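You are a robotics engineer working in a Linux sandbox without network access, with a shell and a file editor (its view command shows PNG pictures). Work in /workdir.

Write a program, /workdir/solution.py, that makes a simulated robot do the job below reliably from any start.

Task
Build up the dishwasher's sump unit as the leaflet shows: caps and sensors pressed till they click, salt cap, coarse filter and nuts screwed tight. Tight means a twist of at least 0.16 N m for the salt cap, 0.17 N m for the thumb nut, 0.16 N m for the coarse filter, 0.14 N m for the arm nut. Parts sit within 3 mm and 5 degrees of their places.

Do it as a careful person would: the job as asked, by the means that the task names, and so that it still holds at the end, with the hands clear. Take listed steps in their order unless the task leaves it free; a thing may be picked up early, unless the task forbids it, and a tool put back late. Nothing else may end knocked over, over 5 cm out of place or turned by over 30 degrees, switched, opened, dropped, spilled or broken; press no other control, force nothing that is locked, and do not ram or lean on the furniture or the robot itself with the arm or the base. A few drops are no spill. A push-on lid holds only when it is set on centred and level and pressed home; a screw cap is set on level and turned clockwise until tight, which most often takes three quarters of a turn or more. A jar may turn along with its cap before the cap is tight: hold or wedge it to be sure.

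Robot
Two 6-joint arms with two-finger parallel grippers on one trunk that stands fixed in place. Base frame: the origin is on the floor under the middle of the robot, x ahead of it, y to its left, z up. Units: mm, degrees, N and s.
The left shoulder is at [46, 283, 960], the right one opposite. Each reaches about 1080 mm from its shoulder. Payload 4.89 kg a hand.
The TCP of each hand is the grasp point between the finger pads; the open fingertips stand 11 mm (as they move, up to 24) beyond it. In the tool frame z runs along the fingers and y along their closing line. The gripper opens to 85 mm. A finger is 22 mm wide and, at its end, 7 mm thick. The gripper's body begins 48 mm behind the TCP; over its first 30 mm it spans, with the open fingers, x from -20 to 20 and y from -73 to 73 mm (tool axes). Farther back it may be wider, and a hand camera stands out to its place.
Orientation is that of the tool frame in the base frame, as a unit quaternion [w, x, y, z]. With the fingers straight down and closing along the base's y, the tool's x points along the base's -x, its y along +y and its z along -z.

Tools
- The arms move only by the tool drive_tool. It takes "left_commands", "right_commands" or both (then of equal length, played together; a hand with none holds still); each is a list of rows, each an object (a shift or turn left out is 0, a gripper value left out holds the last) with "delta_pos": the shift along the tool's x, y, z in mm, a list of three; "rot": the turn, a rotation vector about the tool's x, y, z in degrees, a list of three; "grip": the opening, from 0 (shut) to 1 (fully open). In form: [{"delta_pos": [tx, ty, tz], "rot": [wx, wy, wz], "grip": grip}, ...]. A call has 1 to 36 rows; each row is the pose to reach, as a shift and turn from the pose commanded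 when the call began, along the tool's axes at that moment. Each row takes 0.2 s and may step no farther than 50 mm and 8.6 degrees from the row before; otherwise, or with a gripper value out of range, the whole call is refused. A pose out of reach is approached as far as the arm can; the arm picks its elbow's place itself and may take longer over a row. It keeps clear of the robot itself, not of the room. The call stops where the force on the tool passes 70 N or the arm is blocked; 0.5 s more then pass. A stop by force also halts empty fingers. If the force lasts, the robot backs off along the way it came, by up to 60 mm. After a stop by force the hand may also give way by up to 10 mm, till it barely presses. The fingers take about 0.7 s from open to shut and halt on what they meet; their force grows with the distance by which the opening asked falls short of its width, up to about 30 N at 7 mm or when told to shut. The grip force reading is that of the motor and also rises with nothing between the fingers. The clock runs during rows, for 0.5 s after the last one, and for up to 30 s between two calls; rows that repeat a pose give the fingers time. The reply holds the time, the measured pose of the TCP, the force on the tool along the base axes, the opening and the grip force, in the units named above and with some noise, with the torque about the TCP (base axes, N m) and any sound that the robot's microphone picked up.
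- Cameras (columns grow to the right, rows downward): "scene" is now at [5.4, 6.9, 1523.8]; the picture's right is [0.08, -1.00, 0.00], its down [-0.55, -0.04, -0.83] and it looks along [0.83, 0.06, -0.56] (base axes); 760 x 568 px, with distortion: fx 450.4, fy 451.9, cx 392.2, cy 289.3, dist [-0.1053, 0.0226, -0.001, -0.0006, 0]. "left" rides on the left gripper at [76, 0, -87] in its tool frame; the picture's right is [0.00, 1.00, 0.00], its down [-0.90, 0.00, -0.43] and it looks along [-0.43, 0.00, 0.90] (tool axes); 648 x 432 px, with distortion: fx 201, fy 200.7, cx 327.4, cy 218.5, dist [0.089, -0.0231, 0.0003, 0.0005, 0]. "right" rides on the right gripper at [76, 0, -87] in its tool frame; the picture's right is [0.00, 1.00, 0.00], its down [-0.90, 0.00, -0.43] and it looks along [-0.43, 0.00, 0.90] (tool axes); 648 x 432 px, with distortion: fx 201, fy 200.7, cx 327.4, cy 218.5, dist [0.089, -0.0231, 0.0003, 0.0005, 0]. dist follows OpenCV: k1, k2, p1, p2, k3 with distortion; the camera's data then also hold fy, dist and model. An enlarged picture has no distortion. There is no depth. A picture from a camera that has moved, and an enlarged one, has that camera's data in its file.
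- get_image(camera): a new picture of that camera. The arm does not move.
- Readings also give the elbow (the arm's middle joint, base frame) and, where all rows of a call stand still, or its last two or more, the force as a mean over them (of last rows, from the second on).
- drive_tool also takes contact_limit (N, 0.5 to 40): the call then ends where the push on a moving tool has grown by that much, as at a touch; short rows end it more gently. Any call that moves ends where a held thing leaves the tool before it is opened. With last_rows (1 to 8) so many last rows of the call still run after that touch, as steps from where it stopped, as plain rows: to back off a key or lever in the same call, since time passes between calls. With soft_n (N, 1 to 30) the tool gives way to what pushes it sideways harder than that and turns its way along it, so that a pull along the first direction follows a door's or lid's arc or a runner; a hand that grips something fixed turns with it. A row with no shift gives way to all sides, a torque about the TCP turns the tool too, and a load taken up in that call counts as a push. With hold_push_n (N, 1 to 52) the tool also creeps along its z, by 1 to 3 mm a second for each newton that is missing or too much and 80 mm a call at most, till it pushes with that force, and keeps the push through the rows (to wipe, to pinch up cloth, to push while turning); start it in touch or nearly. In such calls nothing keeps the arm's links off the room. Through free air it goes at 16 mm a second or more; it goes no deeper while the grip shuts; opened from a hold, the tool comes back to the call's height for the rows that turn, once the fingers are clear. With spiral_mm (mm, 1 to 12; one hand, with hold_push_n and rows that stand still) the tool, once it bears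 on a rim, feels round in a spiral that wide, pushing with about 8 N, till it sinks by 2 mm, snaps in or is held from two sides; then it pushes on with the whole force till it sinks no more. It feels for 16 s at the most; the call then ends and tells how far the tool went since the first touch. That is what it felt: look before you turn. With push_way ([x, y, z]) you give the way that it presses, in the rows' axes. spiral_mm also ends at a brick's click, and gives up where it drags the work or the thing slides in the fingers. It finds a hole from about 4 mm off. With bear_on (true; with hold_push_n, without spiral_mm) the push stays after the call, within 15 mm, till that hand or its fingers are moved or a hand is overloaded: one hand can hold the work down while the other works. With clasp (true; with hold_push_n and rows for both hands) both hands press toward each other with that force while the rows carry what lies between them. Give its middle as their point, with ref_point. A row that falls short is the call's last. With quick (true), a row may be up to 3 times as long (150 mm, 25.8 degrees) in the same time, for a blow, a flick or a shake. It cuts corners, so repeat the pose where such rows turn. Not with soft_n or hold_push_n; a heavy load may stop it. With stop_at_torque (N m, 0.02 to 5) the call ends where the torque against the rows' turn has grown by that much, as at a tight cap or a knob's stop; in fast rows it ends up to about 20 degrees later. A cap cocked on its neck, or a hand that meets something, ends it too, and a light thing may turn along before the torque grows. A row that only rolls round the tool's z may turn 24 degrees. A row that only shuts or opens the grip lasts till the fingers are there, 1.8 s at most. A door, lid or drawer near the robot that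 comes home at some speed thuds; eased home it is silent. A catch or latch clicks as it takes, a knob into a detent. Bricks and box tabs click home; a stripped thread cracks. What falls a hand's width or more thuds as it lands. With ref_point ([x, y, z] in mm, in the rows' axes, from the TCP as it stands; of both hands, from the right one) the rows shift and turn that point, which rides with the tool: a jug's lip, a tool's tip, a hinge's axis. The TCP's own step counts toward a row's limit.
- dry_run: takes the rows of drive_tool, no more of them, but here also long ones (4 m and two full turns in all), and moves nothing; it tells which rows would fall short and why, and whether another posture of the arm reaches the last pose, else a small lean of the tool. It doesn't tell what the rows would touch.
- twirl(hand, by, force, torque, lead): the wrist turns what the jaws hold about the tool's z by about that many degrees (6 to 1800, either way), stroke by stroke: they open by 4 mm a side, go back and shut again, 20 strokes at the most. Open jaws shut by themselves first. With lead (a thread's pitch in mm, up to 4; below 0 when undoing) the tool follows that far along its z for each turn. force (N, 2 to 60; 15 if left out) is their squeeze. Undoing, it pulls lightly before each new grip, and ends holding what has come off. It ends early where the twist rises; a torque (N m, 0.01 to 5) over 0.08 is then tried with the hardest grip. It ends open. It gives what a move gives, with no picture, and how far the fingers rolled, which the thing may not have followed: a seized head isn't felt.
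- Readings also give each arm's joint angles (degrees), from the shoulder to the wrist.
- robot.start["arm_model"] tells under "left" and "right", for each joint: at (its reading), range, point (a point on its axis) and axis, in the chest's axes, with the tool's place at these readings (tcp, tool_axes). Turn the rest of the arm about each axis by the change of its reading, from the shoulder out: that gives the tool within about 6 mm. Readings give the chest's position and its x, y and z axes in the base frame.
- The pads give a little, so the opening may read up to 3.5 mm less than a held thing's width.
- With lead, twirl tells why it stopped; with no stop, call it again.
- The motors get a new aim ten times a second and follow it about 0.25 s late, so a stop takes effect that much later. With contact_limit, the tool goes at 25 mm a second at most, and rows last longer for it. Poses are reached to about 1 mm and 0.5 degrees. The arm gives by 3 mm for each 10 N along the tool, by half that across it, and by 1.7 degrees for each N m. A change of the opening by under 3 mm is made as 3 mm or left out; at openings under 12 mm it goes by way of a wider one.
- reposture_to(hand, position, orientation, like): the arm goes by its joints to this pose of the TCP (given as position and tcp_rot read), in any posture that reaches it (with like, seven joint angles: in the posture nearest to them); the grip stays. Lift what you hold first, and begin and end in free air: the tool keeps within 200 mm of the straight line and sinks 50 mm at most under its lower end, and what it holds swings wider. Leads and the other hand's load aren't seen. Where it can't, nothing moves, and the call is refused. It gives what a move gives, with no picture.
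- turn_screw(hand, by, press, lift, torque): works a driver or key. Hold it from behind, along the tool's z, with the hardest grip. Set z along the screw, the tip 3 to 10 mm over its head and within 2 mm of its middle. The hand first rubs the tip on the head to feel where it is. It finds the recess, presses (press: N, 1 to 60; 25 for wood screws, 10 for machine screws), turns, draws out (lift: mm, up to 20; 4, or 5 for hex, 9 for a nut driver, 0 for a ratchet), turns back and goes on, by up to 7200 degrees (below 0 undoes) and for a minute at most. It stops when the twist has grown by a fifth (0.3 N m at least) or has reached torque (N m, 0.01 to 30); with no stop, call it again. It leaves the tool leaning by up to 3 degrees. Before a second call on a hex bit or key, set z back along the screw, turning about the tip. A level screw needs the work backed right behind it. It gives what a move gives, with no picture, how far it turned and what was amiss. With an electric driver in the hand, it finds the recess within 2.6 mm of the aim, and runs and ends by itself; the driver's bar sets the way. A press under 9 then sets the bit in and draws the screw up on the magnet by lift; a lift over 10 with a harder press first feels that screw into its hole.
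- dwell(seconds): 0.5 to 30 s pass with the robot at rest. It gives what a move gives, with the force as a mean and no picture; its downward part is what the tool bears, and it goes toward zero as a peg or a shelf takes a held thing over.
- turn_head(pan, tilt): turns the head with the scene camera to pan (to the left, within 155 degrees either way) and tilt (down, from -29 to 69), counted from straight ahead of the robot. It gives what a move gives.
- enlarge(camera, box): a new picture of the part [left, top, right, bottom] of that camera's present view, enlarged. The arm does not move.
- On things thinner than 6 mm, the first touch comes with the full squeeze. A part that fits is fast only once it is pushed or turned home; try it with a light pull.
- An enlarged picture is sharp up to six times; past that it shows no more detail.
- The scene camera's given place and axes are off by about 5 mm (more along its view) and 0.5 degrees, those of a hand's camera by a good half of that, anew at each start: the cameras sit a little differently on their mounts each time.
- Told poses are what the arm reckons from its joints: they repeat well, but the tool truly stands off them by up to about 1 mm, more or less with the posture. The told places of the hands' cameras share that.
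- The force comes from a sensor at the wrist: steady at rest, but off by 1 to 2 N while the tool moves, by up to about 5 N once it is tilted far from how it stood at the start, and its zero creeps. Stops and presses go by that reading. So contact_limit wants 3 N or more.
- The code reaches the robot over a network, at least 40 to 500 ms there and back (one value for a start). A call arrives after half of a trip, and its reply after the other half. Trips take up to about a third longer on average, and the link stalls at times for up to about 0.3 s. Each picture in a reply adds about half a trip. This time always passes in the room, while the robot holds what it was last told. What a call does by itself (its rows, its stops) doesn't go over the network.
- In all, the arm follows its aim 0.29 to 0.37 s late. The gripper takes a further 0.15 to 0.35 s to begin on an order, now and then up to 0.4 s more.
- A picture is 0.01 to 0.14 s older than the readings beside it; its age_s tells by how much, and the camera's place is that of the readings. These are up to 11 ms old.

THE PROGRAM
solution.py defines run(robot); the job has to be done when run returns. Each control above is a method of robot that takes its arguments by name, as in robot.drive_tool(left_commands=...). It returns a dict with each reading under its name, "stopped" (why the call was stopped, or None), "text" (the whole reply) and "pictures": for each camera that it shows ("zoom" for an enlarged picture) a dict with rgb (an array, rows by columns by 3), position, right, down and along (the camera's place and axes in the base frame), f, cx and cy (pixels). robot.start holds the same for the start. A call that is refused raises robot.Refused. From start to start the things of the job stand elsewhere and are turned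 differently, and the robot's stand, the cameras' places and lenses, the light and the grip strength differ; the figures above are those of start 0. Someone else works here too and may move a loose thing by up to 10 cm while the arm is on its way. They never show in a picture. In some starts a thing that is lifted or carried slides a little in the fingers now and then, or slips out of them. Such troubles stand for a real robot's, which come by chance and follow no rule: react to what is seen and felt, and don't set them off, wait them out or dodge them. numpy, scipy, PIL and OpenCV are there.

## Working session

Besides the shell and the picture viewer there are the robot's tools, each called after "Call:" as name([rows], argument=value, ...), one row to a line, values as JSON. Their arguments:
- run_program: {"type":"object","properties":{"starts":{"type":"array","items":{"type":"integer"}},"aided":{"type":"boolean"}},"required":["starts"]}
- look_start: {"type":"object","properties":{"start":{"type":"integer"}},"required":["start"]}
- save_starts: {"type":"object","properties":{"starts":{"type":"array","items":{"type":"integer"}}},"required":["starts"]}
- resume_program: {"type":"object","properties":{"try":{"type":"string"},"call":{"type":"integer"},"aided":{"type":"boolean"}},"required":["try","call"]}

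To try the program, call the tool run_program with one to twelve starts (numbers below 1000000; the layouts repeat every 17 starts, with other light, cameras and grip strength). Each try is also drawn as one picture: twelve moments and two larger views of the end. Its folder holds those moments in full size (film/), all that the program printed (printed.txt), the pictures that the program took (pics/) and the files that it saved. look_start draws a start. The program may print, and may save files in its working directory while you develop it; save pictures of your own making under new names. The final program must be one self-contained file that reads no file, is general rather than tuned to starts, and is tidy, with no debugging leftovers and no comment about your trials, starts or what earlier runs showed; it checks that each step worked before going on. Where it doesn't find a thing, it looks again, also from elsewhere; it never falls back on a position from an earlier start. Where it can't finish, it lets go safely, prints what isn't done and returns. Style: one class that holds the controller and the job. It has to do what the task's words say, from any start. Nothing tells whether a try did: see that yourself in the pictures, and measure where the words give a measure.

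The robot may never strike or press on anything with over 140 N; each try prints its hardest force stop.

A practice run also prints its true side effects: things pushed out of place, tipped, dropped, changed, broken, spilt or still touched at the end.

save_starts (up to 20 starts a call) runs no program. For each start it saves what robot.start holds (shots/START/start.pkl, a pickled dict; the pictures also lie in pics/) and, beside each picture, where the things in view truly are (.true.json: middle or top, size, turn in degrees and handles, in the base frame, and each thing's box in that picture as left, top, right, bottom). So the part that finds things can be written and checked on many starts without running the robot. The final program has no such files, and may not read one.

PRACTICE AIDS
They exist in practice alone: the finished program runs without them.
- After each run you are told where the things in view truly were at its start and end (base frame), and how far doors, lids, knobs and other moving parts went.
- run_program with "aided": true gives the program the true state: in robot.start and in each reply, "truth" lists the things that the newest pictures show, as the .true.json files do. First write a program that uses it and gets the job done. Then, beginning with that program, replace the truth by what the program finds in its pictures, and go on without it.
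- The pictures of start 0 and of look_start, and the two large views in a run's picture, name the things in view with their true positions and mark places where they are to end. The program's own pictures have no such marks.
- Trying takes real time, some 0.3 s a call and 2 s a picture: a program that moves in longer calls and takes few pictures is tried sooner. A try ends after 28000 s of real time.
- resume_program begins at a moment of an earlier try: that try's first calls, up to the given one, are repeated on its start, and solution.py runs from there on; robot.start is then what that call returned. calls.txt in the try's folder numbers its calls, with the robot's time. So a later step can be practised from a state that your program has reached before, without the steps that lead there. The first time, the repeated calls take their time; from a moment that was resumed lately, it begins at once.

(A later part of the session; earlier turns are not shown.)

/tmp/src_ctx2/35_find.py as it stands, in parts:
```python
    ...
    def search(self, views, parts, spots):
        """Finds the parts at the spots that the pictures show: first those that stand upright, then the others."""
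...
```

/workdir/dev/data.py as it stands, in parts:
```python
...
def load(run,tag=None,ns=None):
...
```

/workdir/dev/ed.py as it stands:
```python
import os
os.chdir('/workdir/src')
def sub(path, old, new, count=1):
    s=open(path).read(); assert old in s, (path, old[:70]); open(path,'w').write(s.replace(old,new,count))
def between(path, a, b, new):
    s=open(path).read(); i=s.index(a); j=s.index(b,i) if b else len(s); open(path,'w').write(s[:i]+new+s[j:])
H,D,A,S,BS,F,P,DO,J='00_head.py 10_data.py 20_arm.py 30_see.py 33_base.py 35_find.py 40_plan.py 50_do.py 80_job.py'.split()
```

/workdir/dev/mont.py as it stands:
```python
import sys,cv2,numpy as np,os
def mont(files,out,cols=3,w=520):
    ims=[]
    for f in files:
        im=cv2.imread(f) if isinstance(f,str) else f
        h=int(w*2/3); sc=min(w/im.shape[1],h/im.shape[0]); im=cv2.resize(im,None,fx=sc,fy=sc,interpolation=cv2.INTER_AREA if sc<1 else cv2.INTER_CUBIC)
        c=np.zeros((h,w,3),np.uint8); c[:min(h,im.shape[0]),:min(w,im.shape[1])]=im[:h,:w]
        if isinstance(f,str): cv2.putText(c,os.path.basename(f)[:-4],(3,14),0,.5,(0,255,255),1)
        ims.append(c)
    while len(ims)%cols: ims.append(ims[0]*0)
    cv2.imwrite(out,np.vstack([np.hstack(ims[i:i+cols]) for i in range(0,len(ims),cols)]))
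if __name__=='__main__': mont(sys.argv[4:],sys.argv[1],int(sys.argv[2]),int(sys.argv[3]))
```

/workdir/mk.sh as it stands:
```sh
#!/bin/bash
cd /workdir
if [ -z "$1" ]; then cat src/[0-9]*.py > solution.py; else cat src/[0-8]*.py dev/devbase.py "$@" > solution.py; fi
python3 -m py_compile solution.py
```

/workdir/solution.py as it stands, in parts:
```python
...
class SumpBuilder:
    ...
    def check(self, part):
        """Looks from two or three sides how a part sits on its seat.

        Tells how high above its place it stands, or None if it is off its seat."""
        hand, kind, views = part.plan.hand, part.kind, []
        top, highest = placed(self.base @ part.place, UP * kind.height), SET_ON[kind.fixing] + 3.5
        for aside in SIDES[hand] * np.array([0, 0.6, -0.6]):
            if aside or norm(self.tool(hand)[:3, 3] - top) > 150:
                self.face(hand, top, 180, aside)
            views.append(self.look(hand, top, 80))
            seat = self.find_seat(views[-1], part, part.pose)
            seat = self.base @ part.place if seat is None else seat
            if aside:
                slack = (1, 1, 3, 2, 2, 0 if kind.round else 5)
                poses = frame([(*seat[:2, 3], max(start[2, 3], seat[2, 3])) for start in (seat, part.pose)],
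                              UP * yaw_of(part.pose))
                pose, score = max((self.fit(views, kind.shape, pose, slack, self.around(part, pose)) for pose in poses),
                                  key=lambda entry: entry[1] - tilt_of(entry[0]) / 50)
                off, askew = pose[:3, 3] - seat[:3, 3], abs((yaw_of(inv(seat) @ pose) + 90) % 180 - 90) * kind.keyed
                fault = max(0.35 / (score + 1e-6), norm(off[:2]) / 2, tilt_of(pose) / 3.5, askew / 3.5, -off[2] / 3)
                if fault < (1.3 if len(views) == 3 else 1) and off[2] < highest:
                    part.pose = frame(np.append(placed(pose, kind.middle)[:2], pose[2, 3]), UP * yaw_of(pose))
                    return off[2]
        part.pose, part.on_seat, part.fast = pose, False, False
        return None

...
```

View /workdir/runs/022_start206/film.png

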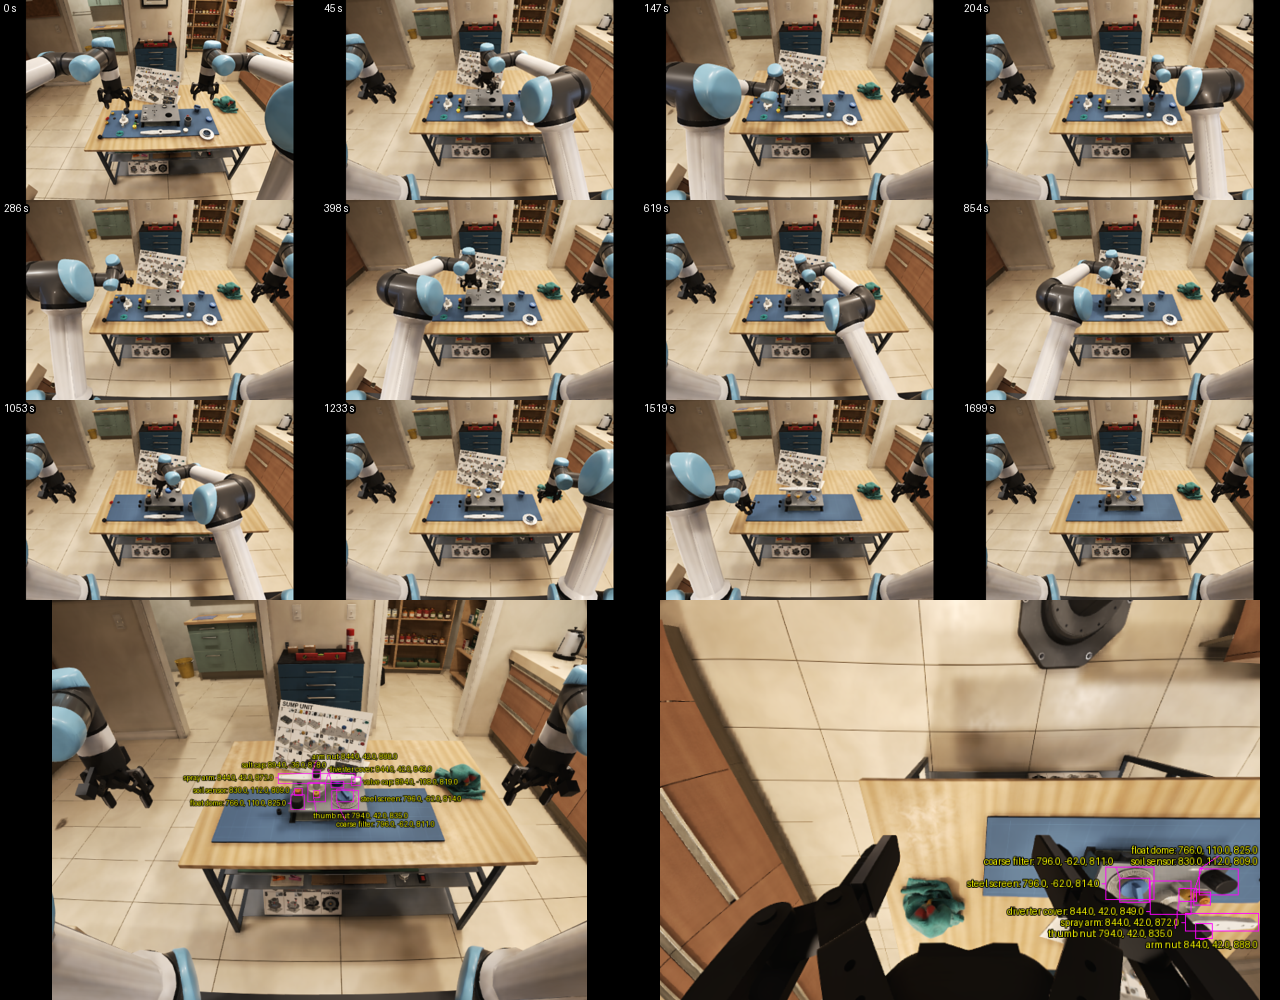

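```bash
cd /workdir; python3 dev/mont.py /tmp/m.png 4 400 $(for s in 204 205 206 207 208 210 214 216; do ls runs/022_start$s/pics/*.png | sort -V | tail -1; done); ls runs/022_start210/pics/*.png | sort -V | sed -n '120,126p'; python3 - <<'E'
import json,glob,re
fs=sorted(glob.glob('/workdir/runs/022_start210/pics/*_zoom.json'),key=lambda f:int(re.search(r'(\d+)_zoom',f)[1]))
print(json.load(open(fs[100])).keys())
E
```

```text
runs/022_start210/pics/343_zoom.png
runs/022_start210/pics/347_zoom.png
runs/022_start210/pics/350_zoom.png
runs/022_start210/pics/351_zoom.png
runs/022_start210/pics/357_zoom.png
runs/022_start210/pics/359_zoom.png
runs/022_start210/pics/361_zoom.png
dict_keys(['position', 'right', 'down', 'along', 'f', 'cx', 'cy', 'age_s'])
```

View /tmp/m.png

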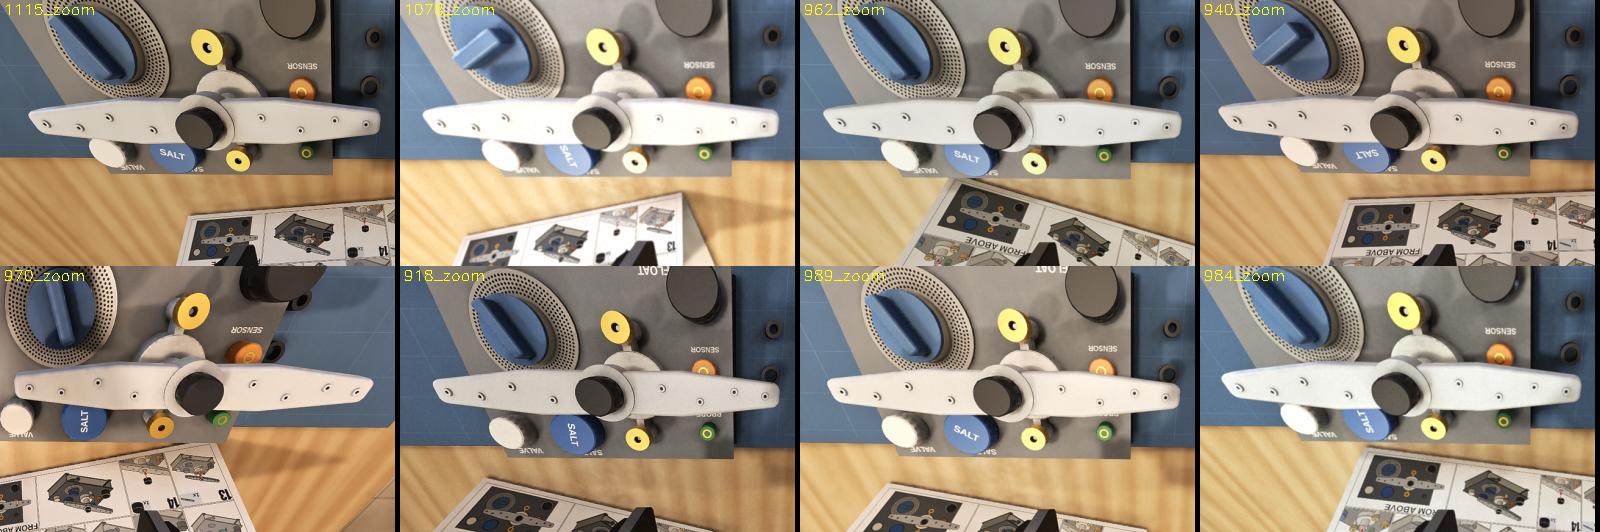

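```bash
cd /workdir; ls runs/022_start210/pics/*_zoom.png | sort -V | sed 's#.*/##; s#_zoom.png##' | awk '$1>400 && $1<520' | tr '\n' ' '; python3 dev/mont.py /tmp/m.png 6 266 $(ls runs/022_start210/pics/*_zoom.png | sort -V | awk -F'[/_]' '$(NF-1)>405 && $(NF-1)<485')
```

```text
401 402 407 409 495 497 499 500 503 505 507 511 519 
```

View /tmp/m.png

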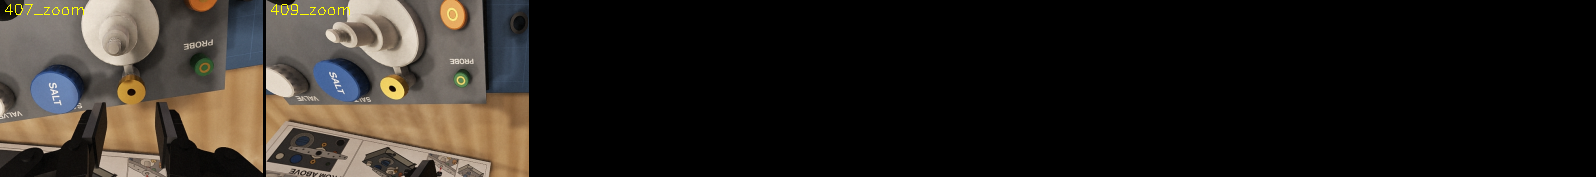

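```bash
cd /workdir; python3 dev/mont.py /tmp/m.png 4 400 $(ls runs/022_start210/pics/*_zoom.png | sort -V | awk -F'[/_]' '$(NF-1)>338 && $(NF-1)<386')
```

```text
(no output)
```

View /tmp/m.png

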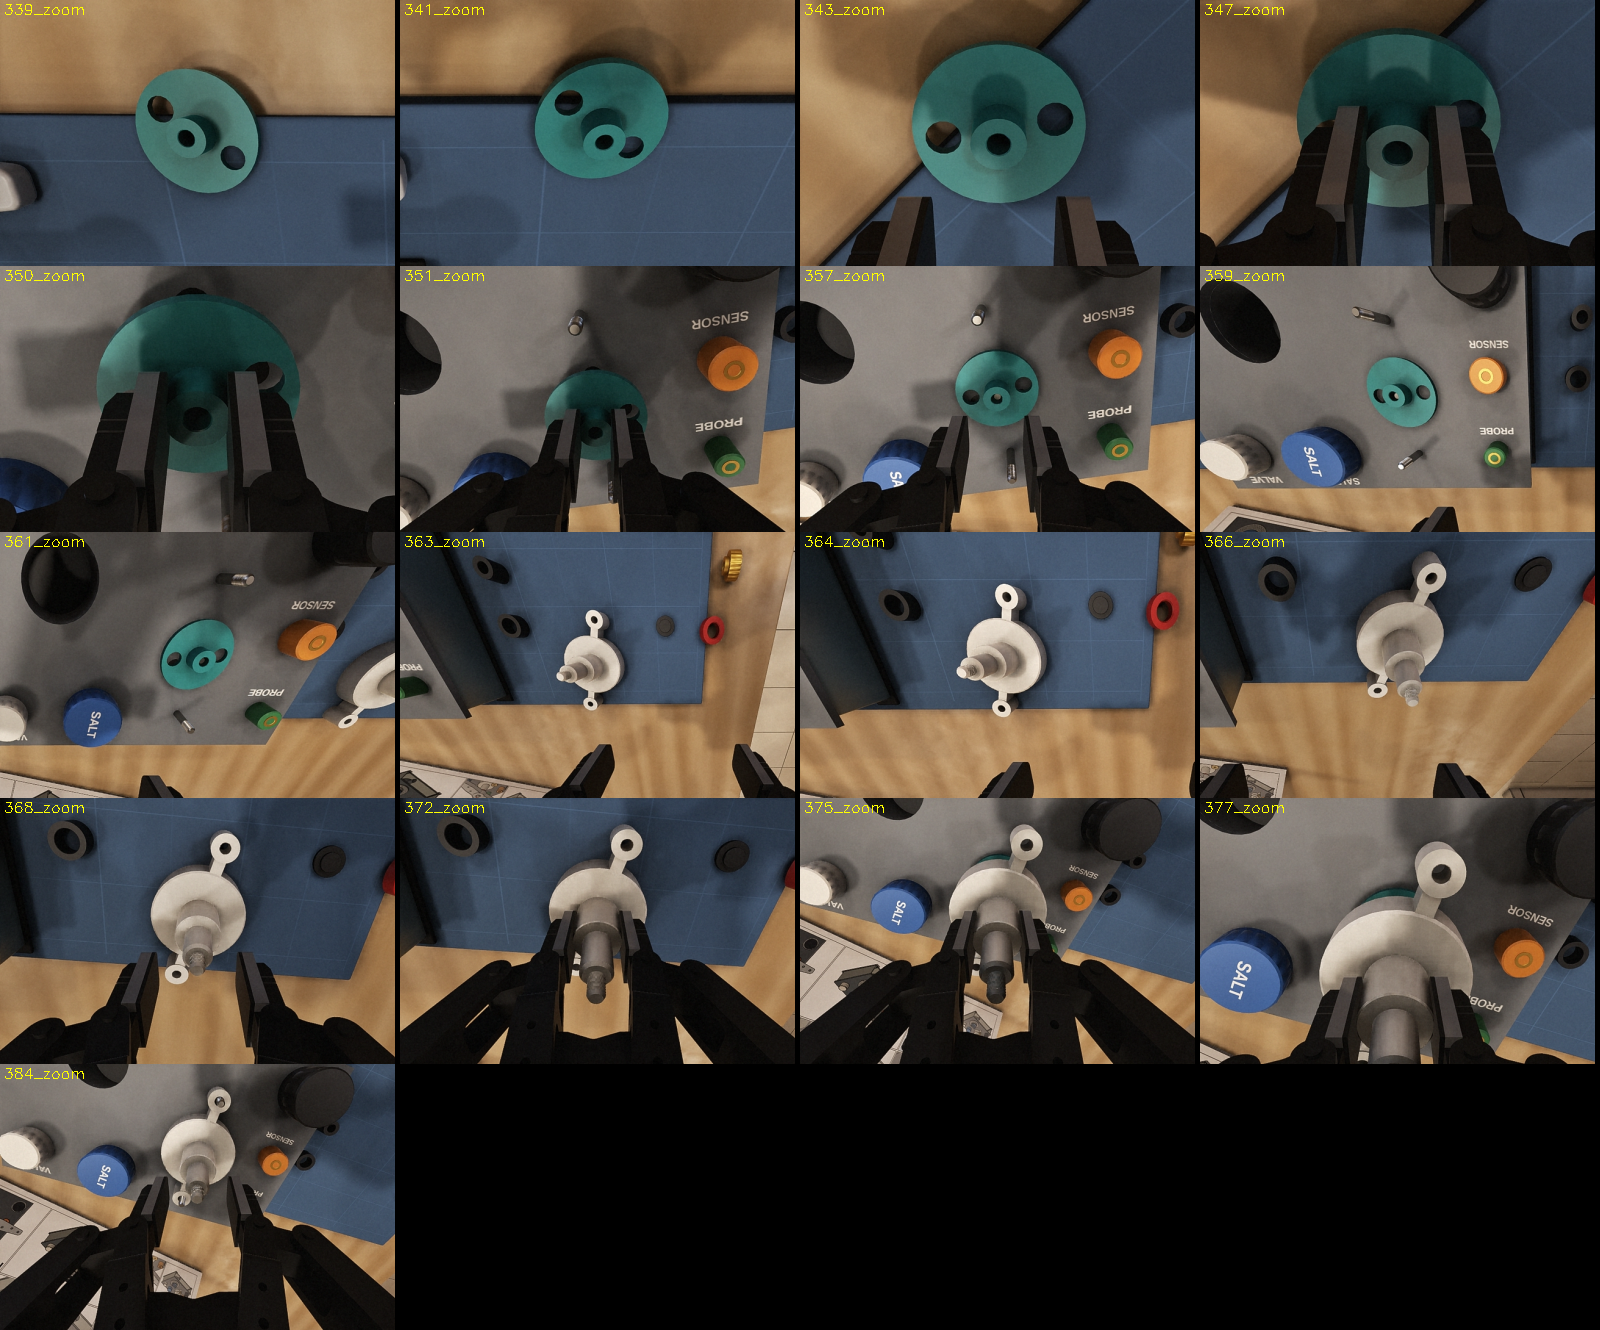

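```bash
cd /workdir; python3 - <<'E'
exec(open('dev/ed.py').read())
sub(DO,"askew / 3.5","askew / 2.5")
E
./mk.sh; diff solution.py /tmp/sol_022.py; cp solution.py /tmp/sol_023.py; for d in runs/01[56]_* runs/020_*; do grep -h 'check \(diverter\|spray\)' $d/log.txt | awk '{print $NF}' | tr '\n' ' '; done
```

```text
1268c1268
<                 fault = max(0.35 / (score + 1e-6), norm(off[:2]) / 2, tilt_of(pose) / 3.5, askew / 2.5, -off[2] / 3)
---
>                 fault = max(0.35 / (score + 1e-6), norm(off[:2]) / 2, tilt_of(pose) / 3.5, askew / 3.5, -off[2] / 3)
y-179 y-0 y0 y1 y-0 y-0 y-180 y0 y180 y-180 y-0 y-180 y0 y-180 y-0 y1 y0 y0 y-1 y0 y-0 y-180 y-180 y-0 y-0 y0 y-0 y-0 y-0 y0 y-180 y180 y0 y1 y-0 y-0 y-8 y8 y-0 y0 y0 y1 y0 y-0 y9 y0 y-0 y-0 y180 y-0 y0 y-180 y0 y0 y180 y-0 y-0 y180 y180 y0 
```

Call:
run_program(starts=[311,313,314,315,317,319,320,322])

```text
start 311: the program ran to its end; ended at 1896 s after 877 calls; force stops 0; side effects: none; picture: runs/023_start311/film.png
truly, at the start (base frame, mm): check valve middle [887.0, -152.0, 760.0], turned 167.0 degrees; float middle [732.0, 237.0, 757.0], turned -90.0 degrees; diverter disc middle [678.0, 335.0, 755.0], turned -90.0 degrees; diverter cover middle [933.0, 322.0, 789.0], turned 125.0 degrees; fine filter middle [771.0, -149.0, 777.0], turned -124.0 degrees; steel screen middle [686.0, -270.0, 754.0], turned 96.0 degrees; bearing ring middle [653.0, 463.0, 750.0], turned 115.0 degrees; spray arm middle [675.0, 50.0, 756.0], turned -90.0 degrees; valve cap middle [940.0, -123.0, 756.0], turned 1.0 degrees; soil sensor middle [835.0, 235.0, 765.0], turned -90.0 degrees; heat probe middle [785.0, 235.0, 768.0], turned -90.0 degrees; float dome middle [670.0, 250.0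, 764.0], turned -90.0 degrees; salt cap middle [911.0, -308.0, 758.0], turned 151.0 degrees; thumb nut middle [815.0, 470.0, 750.0], turned 140.0 degrees; thumb nut middle [725.0, 410.0, 755.0], turned -90.0 degrees; coarse filter middle [893.0, -220.0, 778.0], turned -94.0 degrees
truly, at the end (base frame, mm): check valve middle [891.0, -59.0, 806.0], turned 177.0 degrees; float middle [763.0, 159.0, 817.0], turned -70.0 degrees; diverter disc middle [842.0, 91.0, 815.0], turned -90.0 degrees; diverter cover middle [841.0, 91.0, 849.0], turned 90.0 degrees; fine filter middle [793.0, -13.0, 789.0], turned -114.0 degrees; steel screen middle [793.0, -13.0, 814.0], turned 116.0 degrees; bearing ring middle [841.0, 91.0, 860.0], turned 7.0 degrees; spray arm middle [841.0, 91.0, 872.0], turned -90.0 degrees; valve cap middle [892.0, -59.0, 818.0], turned -29.0 degrees; soil sensor middle [828.0, 161.0, 809.0], turned -100.0 degrees; heat probe middle [890.0, 161.0, 806.0], turned -110.0 degrees; float dome middle [764.0, 159.0, 825.0], turned -90.0 degrees; salt cap middle [892.0, 14.0, 818.0], turned 11.0 degrees; thumb nut middle [792.0, 91.0, 835.0], turned 160.0 degrees; thumb nut middle [892.0, 91.0, 835.0], turned -133.0 degrees; coarse filter middle [794.0, -13.0, 811.0], turned 25.0 degrees
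Trouble: the float dome is not where it was.
The sump unit is built.

start 313: the program ran to its end; ended at 1463 s after 812 calls; force stops 0; side effects: none; picture: runs/023_start313/film.png
truly, at the start (base frame, mm): check valve middle [810.0, -138.0, 760.0], turned -22.0 degrees; float middle [694.0, 224.0, 757.0], turned 49.0 degrees; diverter disc middle [678.0, 335.0, 755.0], turned -90.0 degrees; diverter cover middle [927.0, 269.0, 789.0], turned 89.0 degrees; fine filter middle [750.0, -150.0, 777.0], turned -90.0 degrees; steel screen middle [670.0, -308.0, 754.0], turned 138.0 degrees; bearing ring middle [923.0, 456.0, 752.0], turned 118.0 degrees; spray arm middle [675.0, 50.0, 756.0], turned -90.0 degrees; valve cap middle [684.0, -148.0, 757.0], turned 164.0 degrees; soil sensor middle [835.0, 235.0, 765.0], turned -90.0 degrees; heat probe middle [749.0, 224.0, 757.0], turned 4.0 degrees; float dome middle [759.0, 334.0, 764.0], turned -160.0 degrees; salt cap middle [826.0, -295.0, 758.0], turned -180.0 degrees; thumb nut middle [863.0, 449.0, 755.0], turned -15.0 degrees; thumb nut middle [790.0, 458.0, 755.0], turned -124.0 degrees; coarse filter middle [923.0, -236.0, 778.0], turned 93.0 degrees
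truly, at the end (base frame, mm): check valve middle [892.0, -59.0, 806.0], turned -23.0 degrees; float middle [765.0, 159.0, 817.0], turned 30.0 degrees; diverter disc middle [842.0, 91.0, 815.0], turned -90.0 degrees; diverter cover middle [842.0, 91.0, 849.0], turned 90.0 degrees; fine filter middle [794.0, -13.0, 789.0], turned -80.0 degrees; steel screen middle [793.0, -13.0, 814.0], turned 158.0 degrees; bearing ring middle [842.0, 91.0, 860.0], turned 96.0 degrees; spray arm middle [842.0, 91.0, 872.0], turned -90.0 degrees; valve cap middle [892.0, -59.0, 818.0], turned 164.0 degrees; soil sensor middle [829.0, 161.0, 809.0], turned -100.0 degrees; heat probe middle [891.0, 161.0, 806.0], turned 69.0 degrees; float dome middle [765.0, 159.0, 825.0], turned -170.0 degrees; salt cap middle [892.0, 14.0, 818.0], turned 28.0 degrees; thumb nut middle [792.0, 91.0, 835.0], turned -58.0 degrees; thumb nut middle [892.0, 91.0, 835.0], turned -169.0 degrees; coarse filter middle [794.0, -13.0, 811.0], turned 30.0 degrees
The sump unit is built.

start 314: the program ran to its end; ended at 1518 s after 844 calls; force stops 0; side effects: none; picture: runs/023_start314/film.png
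truly, at the start (base frame, mm): check valve middle [814.0, -223.0, 760.0], turned -93.0 degrees; float middle [732.0, 187.0, 757.0], turned -90.0 degrees; diverter disc middle [678.0, 285.0, 755.0], turned -90.0 degrees; diverter cover middle [795.0, 275.0, 789.0], turned -90.0 degrees; fine filter middle [750.0, -200.0, 777.0], turned -90.0 degrees; steel screen middle [715.0, -332.0, 754.0], turned 24.0 degrees; bearing ring middle [845.0, 417.0, 749.0], turned 128.0 degrees; spray arm middle [675.0, 0.0, 756.0], turned -90.0 degrees; valve cap middle [675.0, -185.0, 757.0], turned -90.0 degrees; soil sensor middle [835.0, 185.0, 765.0], turned -90.0 degrees; heat probe middle [785.0, 185.0, 768.0], turned -90.0 degrees; float dome middle [670.0, 200.0, 764.0], turned -90.0 degrees; salt cap middle [887.0, -238.0, 758.0], turned -164.0 degrees; thumb nut middle [924.0, 379.0, 755.0], turned 52.0 degrees; thumb nut middle [698.0, 360.0, 755.0], turned -22.0 degrees; coarse filter middle [915.0, -330.0, 778.0], turned -115.0 degrees
truly, at the end (base frame, mm): check valve middle [892.0, -110.0, 806.0], turned -84.0 degrees; float middle [765.0, 109.0, 817.0], turned -70.0 degrees; diverter disc middle [842.0, 40.0, 815.0], turned -90.0 degrees; diverter cover middle [842.0, 40.0, 849.0], turned -90.0 degrees; fine filter middle [794.0, -64.0, 789.0], turned -80.0 degrees; steel screen middle [794.0, -64.0, 814.0], turned 48.0 degrees; bearing ring middle [842.0, 40.0, 860.0], turned 176.0 degrees; spray arm middle [842.0, 40.0, 872.0], turned -90.0 degrees; valve cap middle [892.0, -110.0, 818.0], turned -91.0 degrees; soil sensor middle [829.0, 110.0, 809.0], turned -90.0 degrees; heat probe middle [891.0, 110.0, 806.0], turned -110.0 degrees; float dome middle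 [765.0, 109.0, 825.0], turned -90.0 degrees; salt cap middle [893.0, -37.0, 818.0], turned 38.0 degrees; thumb nut middle [893.0, 40.0, 835.0], turned 1.0 degrees; thumb nut middle [793.0, 40.0, 835.0], turned -74.0 degrees; coarse filter middle [794.0, -64.0, 811.0], turned 29.0 degrees
The sump unit is built.

start 315: the program ran to its end; ended at 1490 s after 822 calls; force stops 0; side effects: none; picture: runs/023_start315/film.png
truly, at the start (base frame, mm): check valve middle [830.0, -35.0, 760.0], turned -90.0 degrees; float middle [915.0, 337.0, 757.0], turned 38.0 degrees; diverter disc middle [908.0, 456.0, 755.0], turned -128.0 degrees; diverter cover middle [795.0, 425.0, 789.0], turned -90.0 degrees; fine filter middle [914.0, -54.0, 777.0], turned 57.0 degrees; steel screen middle [680.0, -203.0, 754.0], turned 37.0 degrees; bearing ring middle [767.0, 512.0, 752.0], turned -41.0 degrees; spray arm middle [675.0, 150.0, 756.0], turned -90.0 degrees; valve cap middle [675.0, -35.0, 757.0], turned -90.0 degrees; soil sensor middle [835.0, 335.0, 765.0], turned -90.0 degrees; heat probe middle [785.0, 335.0, 768.0], turned -90.0 degrees; float dome middle [699.0, 353.0, 764.0], turned 99.0 degrees; salt cap middle [825.0, -171.0, 758.0], turned -22.0 degrees; thumb nut middle [717.0, 500.0, 755.0], turned 117.0 degrees; thumb nut middle [725.0, 570.0, 749.0], turned -92.0 degrees; coarse filter middle [903.0, -315.0, 765.0], turned -16.0 degrees
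truly, at the end (base frame, mm): check valve middle [891.0, 41.0, 806.0], turned -121.0 degrees; float middle [764.0, 259.0, 817.0], turned -3.0 degrees; diverter disc middle [842.0, 192.0, 815.0], turned -90.0 degrees; diverter cover middle [841.0, 191.0, 849.0], turned -90.0 degrees; fine filter middle [793.0, 88.0, 789.0], turned 66.0 degrees; steel screen middle [793.0, 87.0, 814.0], turned 67.0 degrees; bearing ring middle [841.0, 191.0, 860.0], turned -71.0 degrees; spray arm middle [842.0, 191.0, 872.0], turned -90.0 degrees; valve cap middle [891.0, 41.0, 818.0], turned -77.0 degrees; soil sensor middle [828.0, 261.0, 809.0], turned -90.0 degrees; heat probe middle [890.0, 261.0, 806.0], turned -101.0 degrees; float dome middle [764.0, 259.0, 825.0], turned 89.0 degrees; salt cap middle [891.0, 114.0, 818.0], turned -174.0 degrees; thumb nut middle [891.0, 191.0, 835.0], turned 66.0 degrees; thumb nut middle [791.0, 191.0, 835.0], turned 155.0 degrees; coarse filter middle [793.0, 87.0, 811.0], turned 39.0 degrees
The sump unit is built.

start 317: the program ran to its end; ended at 1302 s after 775 calls; force stops 0; side effects: none; picture: runs/023_start317/film.png
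truly, at the start (base frame, mm): check valve middle [840.0, -168.0, 760.0], turned -126.0 degrees; float middle [686.0, 234.0, 757.0], turned -134.0 degrees; diverter disc middle [666.0, 305.0, 755.0], turned 102.0 degrees; diverter cover middle [795.0, 325.0, 789.0], turned -90.0 degrees; fine filter middle [750.0, -150.0, 777.0], turned -90.0 degrees; steel screen middle [662.0, -264.0, 754.0], turned -14.0 degrees; bearing ring middle [896.0, 432.0, 752.0], turned -116.0 degrees; spray arm middle [675.0, 50.0, 756.0], turned -90.0 degrees; valve cap middle [688.0, -137.0, 757.0], turned 22.0 degrees; soil sensor middle [835.0, 235.0, 765.0], turned -90.0 degrees; heat probe middle [785.0, 235.0, 768.0], turned -90.0 degrees; float dome middle [917.0, 287.0, 764.0], turned -124.0 degrees; salt cap middle [805.0, -281.0, 758.0], turned 111.0 degrees; thumb nut middle [813.0, 399.0, 755.0], turned 142.0 degrees; thumb nut middle [809.0, 453.0, 755.0], turned -115.0 degrees; coarse filter middle [910.0, -284.0, 778.0], turned -143.0 degrees
truly, at the end (base frame, mm): check valve middle [891.0, -59.0, 806.0], turned -117.0 degrees; float middle [765.0, 159.0, 817.0], turned -145.0 degrees; diverter disc middle [842.0, 91.0, 815.0], turned 90.0 degrees; diverter cover middle [842.0, 91.0, 849.0], turned -90.0 degrees; fine filter middle [793.0, -13.0, 789.0], turned -80.0 degrees; steel screen middle [793.0, -13.0, 814.0], turned 6.0 degrees; bearing ring middle [841.0, 91.0, 860.0], turned -149.0 degrees; spray arm middle [842.0, 91.0, 872.0], turned -90.0 degrees; valve cap middle [891.0, -59.0, 818.0], turned 33.0 degrees; soil sensor middle [828.0, 161.0, 809.0], turned -101.0 degrees; heat probe middle [890.0, 161.0, 806.0], turned -111.0 degrees; float dome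 middle [764.0, 159.0, 825.0], turned -134.0 degrees; salt cap middle [892.0, 14.0, 818.0], turned -44.0 degrees; thumb nut middle [792.0, 91.0, 835.0], turned 98.0 degrees; thumb nut middle [892.0, 91.0, 835.0], turned -170.0 degrees; coarse filter middle [793.0, -13.0, 811.0], turned 27.0 degrees
Trouble: the left hand stopped short: stopped in row 1 (left hand): the held thing left the tool; the commanded pose is now the measured one.
The sump unit is built.

start 319: the program ran to its end; ended at 1400 s after 834 calls; force stops 0; side effects: none; picture: runs/023_start319/film.png
truly, at the start (base frame, mm): check valve middle [852.0, -185.0, 760.0], turned 54.0 degrees; float middle [732.0, 187.0, 757.0], turned -90.0 degrees; diverter disc middle [643.0, 269.0, 755.0], turned 76.0 degrees; diverter cover middle [795.0, 275.0, 789.0], turned -90.0 degrees; fine filter middle [716.0, -184.0, 777.0], turned 7.0 degrees; steel screen middle [890.0, -408.0, 754.0], turned -87.0 degrees; bearing ring middle [799.0, 369.0, 752.0], turned 153.0 degrees; spray arm middle [675.0, 0.0, 756.0], turned -90.0 degrees; valve cap middle [932.0, -172.0, 757.0], turned -179.0 degrees; soil sensor middle [835.0, 185.0, 765.0], turned -90.0 degrees; heat probe middle [785.0, 185.0, 768.0], turned -90.0 degrees; float dome middle [904.0, 297.0, 764.0], turned -158.0 degrees; salt cap middle [905.0, -267.0, 758.0], turned 127.0 degrees; thumb nut middle [915.0, 352.0, 755.0], turned 93.0 degrees; thumb nut middle [919.0, 409.0, 755.0], turned 165.0 degrees; coarse filter middle [678.0, -298.0, 778.0], turned 16.0 degrees
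truly, at the end (base frame, mm): check valve middle [892.0, -109.0, 806.0], turned 54.0 degrees; float middle [765.0, 110.0, 817.0], turned -70.0 degrees; diverter disc middle [843.0, 41.0, 815.0], turned 90.0 degrees; diverter cover middle [843.0, 42.0, 849.0], turned -90.0 degrees; fine filter middle [794.0, -62.0, 789.0], turned 16.0 degrees; steel screen middle [794.0, -62.0, 814.0], turned -57.0 degrees; bearing ring middle [842.0, 41.0, 860.0], turned 123.0 degrees; spray arm middle [843.0, 42.0, 872.0], turned -90.0 degrees; valve cap middle [892.0, -109.0, 818.0], turned -119.0 degrees; soil sensor middle [829.0, 111.0, 809.0], turned -90.0 degrees; heat probe middle [891.0, 111.0, 806.0], turned -110.0 degrees; float dome middle [765.0, 110.0, 825.0], turned -167.0 degrees; salt cap middle [893.0, -36.0, 818.0], turned -25.0 degrees; thumb nut middle [893.0, 41.0, 835.0], turned 48.0 degrees; thumb nut middle [793.0, 42.0, 835.0], turned 110.0 degrees; coarse filter middle [795.0, -62.0, 811.0], turned -155.0 degrees
The sump unit is built.

start 320: the program ran to its end; ended at 1500 s after 871 calls; force stops 0; side effects: none; picture: runs/023_start320/film.png
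truly, at the start (base frame, mm): check valve middle [911.0, -138.0, 760.0], turned -103.0 degrees; float middle [894.0, 230.0, 757.0], turned 38.0 degrees; diverter disc middle [647.0, 337.0, 755.0], turned -177.0 degrees; diverter cover middle [911.0, 299.0, 789.0], turned 95.0 degrees; fine filter middle [750.0, -150.0, 777.0], turned -90.0 degrees; steel screen middle [665.0, -332.0, 754.0], turned 28.0 degrees; bearing ring middle [785.0, 465.0, 750.0], turned -44.0 degrees; spray arm middle [675.0, 50.0, 756.0], turned -90.0 degrees; valve cap middle [678.0, -160.0, 757.0], turned -170.0 degrees; soil sensor middle [835.0, 235.0, 765.0], turned -90.0 degrees; heat probe middle [748.0, 218.0, 757.0], turned 89.0 degrees; float dome middle [670.0, 250.0, 764.0], turned -90.0 degrees; salt cap middle [891.0, -359.0, 758.0], turned 100.0 degrees; thumb nut middle [721.0, 400.0, 755.0], turned -61.0 degrees; thumb nut middle [916.0, 411.0, 755.0], turned 121.0 degrees; coarse filter middle [905.0, -250.0, 778.0], turned 144.0 degrees
truly, at the end (base frame, mm): float middle [763.0, 160.0, 817.0], turned 96.0 degrees; diverter disc middle [842.0, 92.0, 815.0], turned 90.0 degrees; diverter cover middle [842.0, 92.0, 849.0], turned 90.0 degrees; fine filter middle [793.0, -12.0, 789.0], turned -81.0 degrees; steel screen middle [793.0, -12.0, 814.0], turned 48.0 degrees; bearing ring middle [842.0, 92.0, 860.0], turned 54.0 degrees; spray arm middle [842.0, 91.0, 872.0], turned -90.0 degrees; valve cap middle [891.0, -58.0, 818.0], turned -160.0 degrees; soil sensor middle [828.0, 162.0, 809.0], turned -100.0 degrees; heat probe middle [890.0, 162.0, 806.0], turned 102.0 degrees; float dome middle [764.0, 160.0, 825.0], turned -108.0 degrees; salt cap middle [891.0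, 15.0, 818.0], turned -54.0 degrees; thumb nut middle [792.0, 92.0, 835.0], turned -104.0 degrees; thumb nut middle [892.0, 92.0, 835.0], turned 79.0 degrees; coarse filter middle [793.0, -12.0, 811.0], turned 24.0 degrees; arm nut middle [842.0, 92.0, 888.0], turned 34.0 degrees
Trouble: the float dome is not where it was.
The sump unit is built.

start 322: the program ran to its end; ended at 1609 s after 932 calls; force stops 0; side effects: none; picture: runs/023_start322/film.png
truly, at the start (base frame, mm): check valve middle [992.0, -38.0, 760.0], turned 120.0 degrees; float middle [832.0, 337.0, 757.0], turned -90.0 degrees; diverter disc middle [836.0, 411.0, 755.0], turned -161.0 degrees; diverter cover middle [950.0, 439.0, 789.0], turned -114.0 degrees; fine filter middle [850.0, -50.0, 777.0], turned -90.0 degrees; steel screen middle [820.0, -218.0, 754.0], turned -9.0 degrees; bearing ring middle [934.0, 537.0, 752.0], turned 82.0 degrees; spray arm middle [775.0, 150.0, 756.0], turned -90.0 degrees; valve cap middle [775.0, -35.0, 757.0], turned -90.0 degrees; soil sensor middle [935.0, 335.0, 765.0], turned -90.0 degrees; heat probe middle [885.0, 335.0, 768.0], turned -90.0 degrees; float dome middle [754.0, 361.0, 764.0], turned 139.0 degrees; salt cap middle [953.0, -237.0, 758.0], turned -55.0 degrees; thumb nut middle [801.0, 575.0, 752.0], turned 4.0 degrees; thumb nut middle [825.0, 510.0, 755.0], turned -90.0 degrees; coarse filter middle [962.0, -136.0, 778.0], turned -172.0 degrees
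truly, at the end (base frame, mm): check valve middle [991.0, 40.0, 806.0], turned 110.0 degrees; float middle [864.0, 258.0, 817.0], turned -60.0 degrees; diverter disc middle [942.0, 190.0, 815.0], turned -90.0 degrees; diverter cover middle [942.0, 189.0, 849.0], turned -90.0 degrees; fine filter middle [893.0, 86.0, 789.0], turned -70.0 degrees; steel screen middle [893.0, 86.0, 814.0], turned -140.0 degrees; bearing ring middle [942.0, 189.0, 860.0], turned 11.0 degrees; spray arm middle [942.0, 189.0, 872.0], turned -90.0 degrees; valve cap middle [991.0, 40.0, 819.0], turned 179.0 degrees; soil sensor middle [928.0, 260.0, 809.0], turned -90.0 degrees; heat probe middle [990.0, 259.0, 806.0], turned -121.0 degrees; float dome middle [864.0, 258.0, 825.0], turned 129.0 degrees; salt cap middle [992.0, 112.0, 818.0], turned 129.0 degrees; thumb nut middle [892.0, 190.0, 835.0], turned 76.0 degrees; thumb nut middle [992.0, 189.0, 835.0], turned 60.0 degrees; coarse filter middle [893.0, 86.0, 811.0], turned 22.0 degrees
Trouble: the thumb nut is not where it was.
The sump unit is built.
```

```bash
cd /workdir; python3 dev/mont.py /tmp/m.png 4 400 $(for s in 311 313 314 315 317 319 320 322; do ls runs/023_start$s/pics/*.png | sort -V | tail -1; done); cat runs/023_start317/printed.txt; grep -c . runs/023_start317/calls.txt
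```

```text
Trouble: the left hand stopped short: stopped in row 1 (left hand): the held thing left the tool; the commanded pose is now the measured one.
The sump unit is built.
775
```

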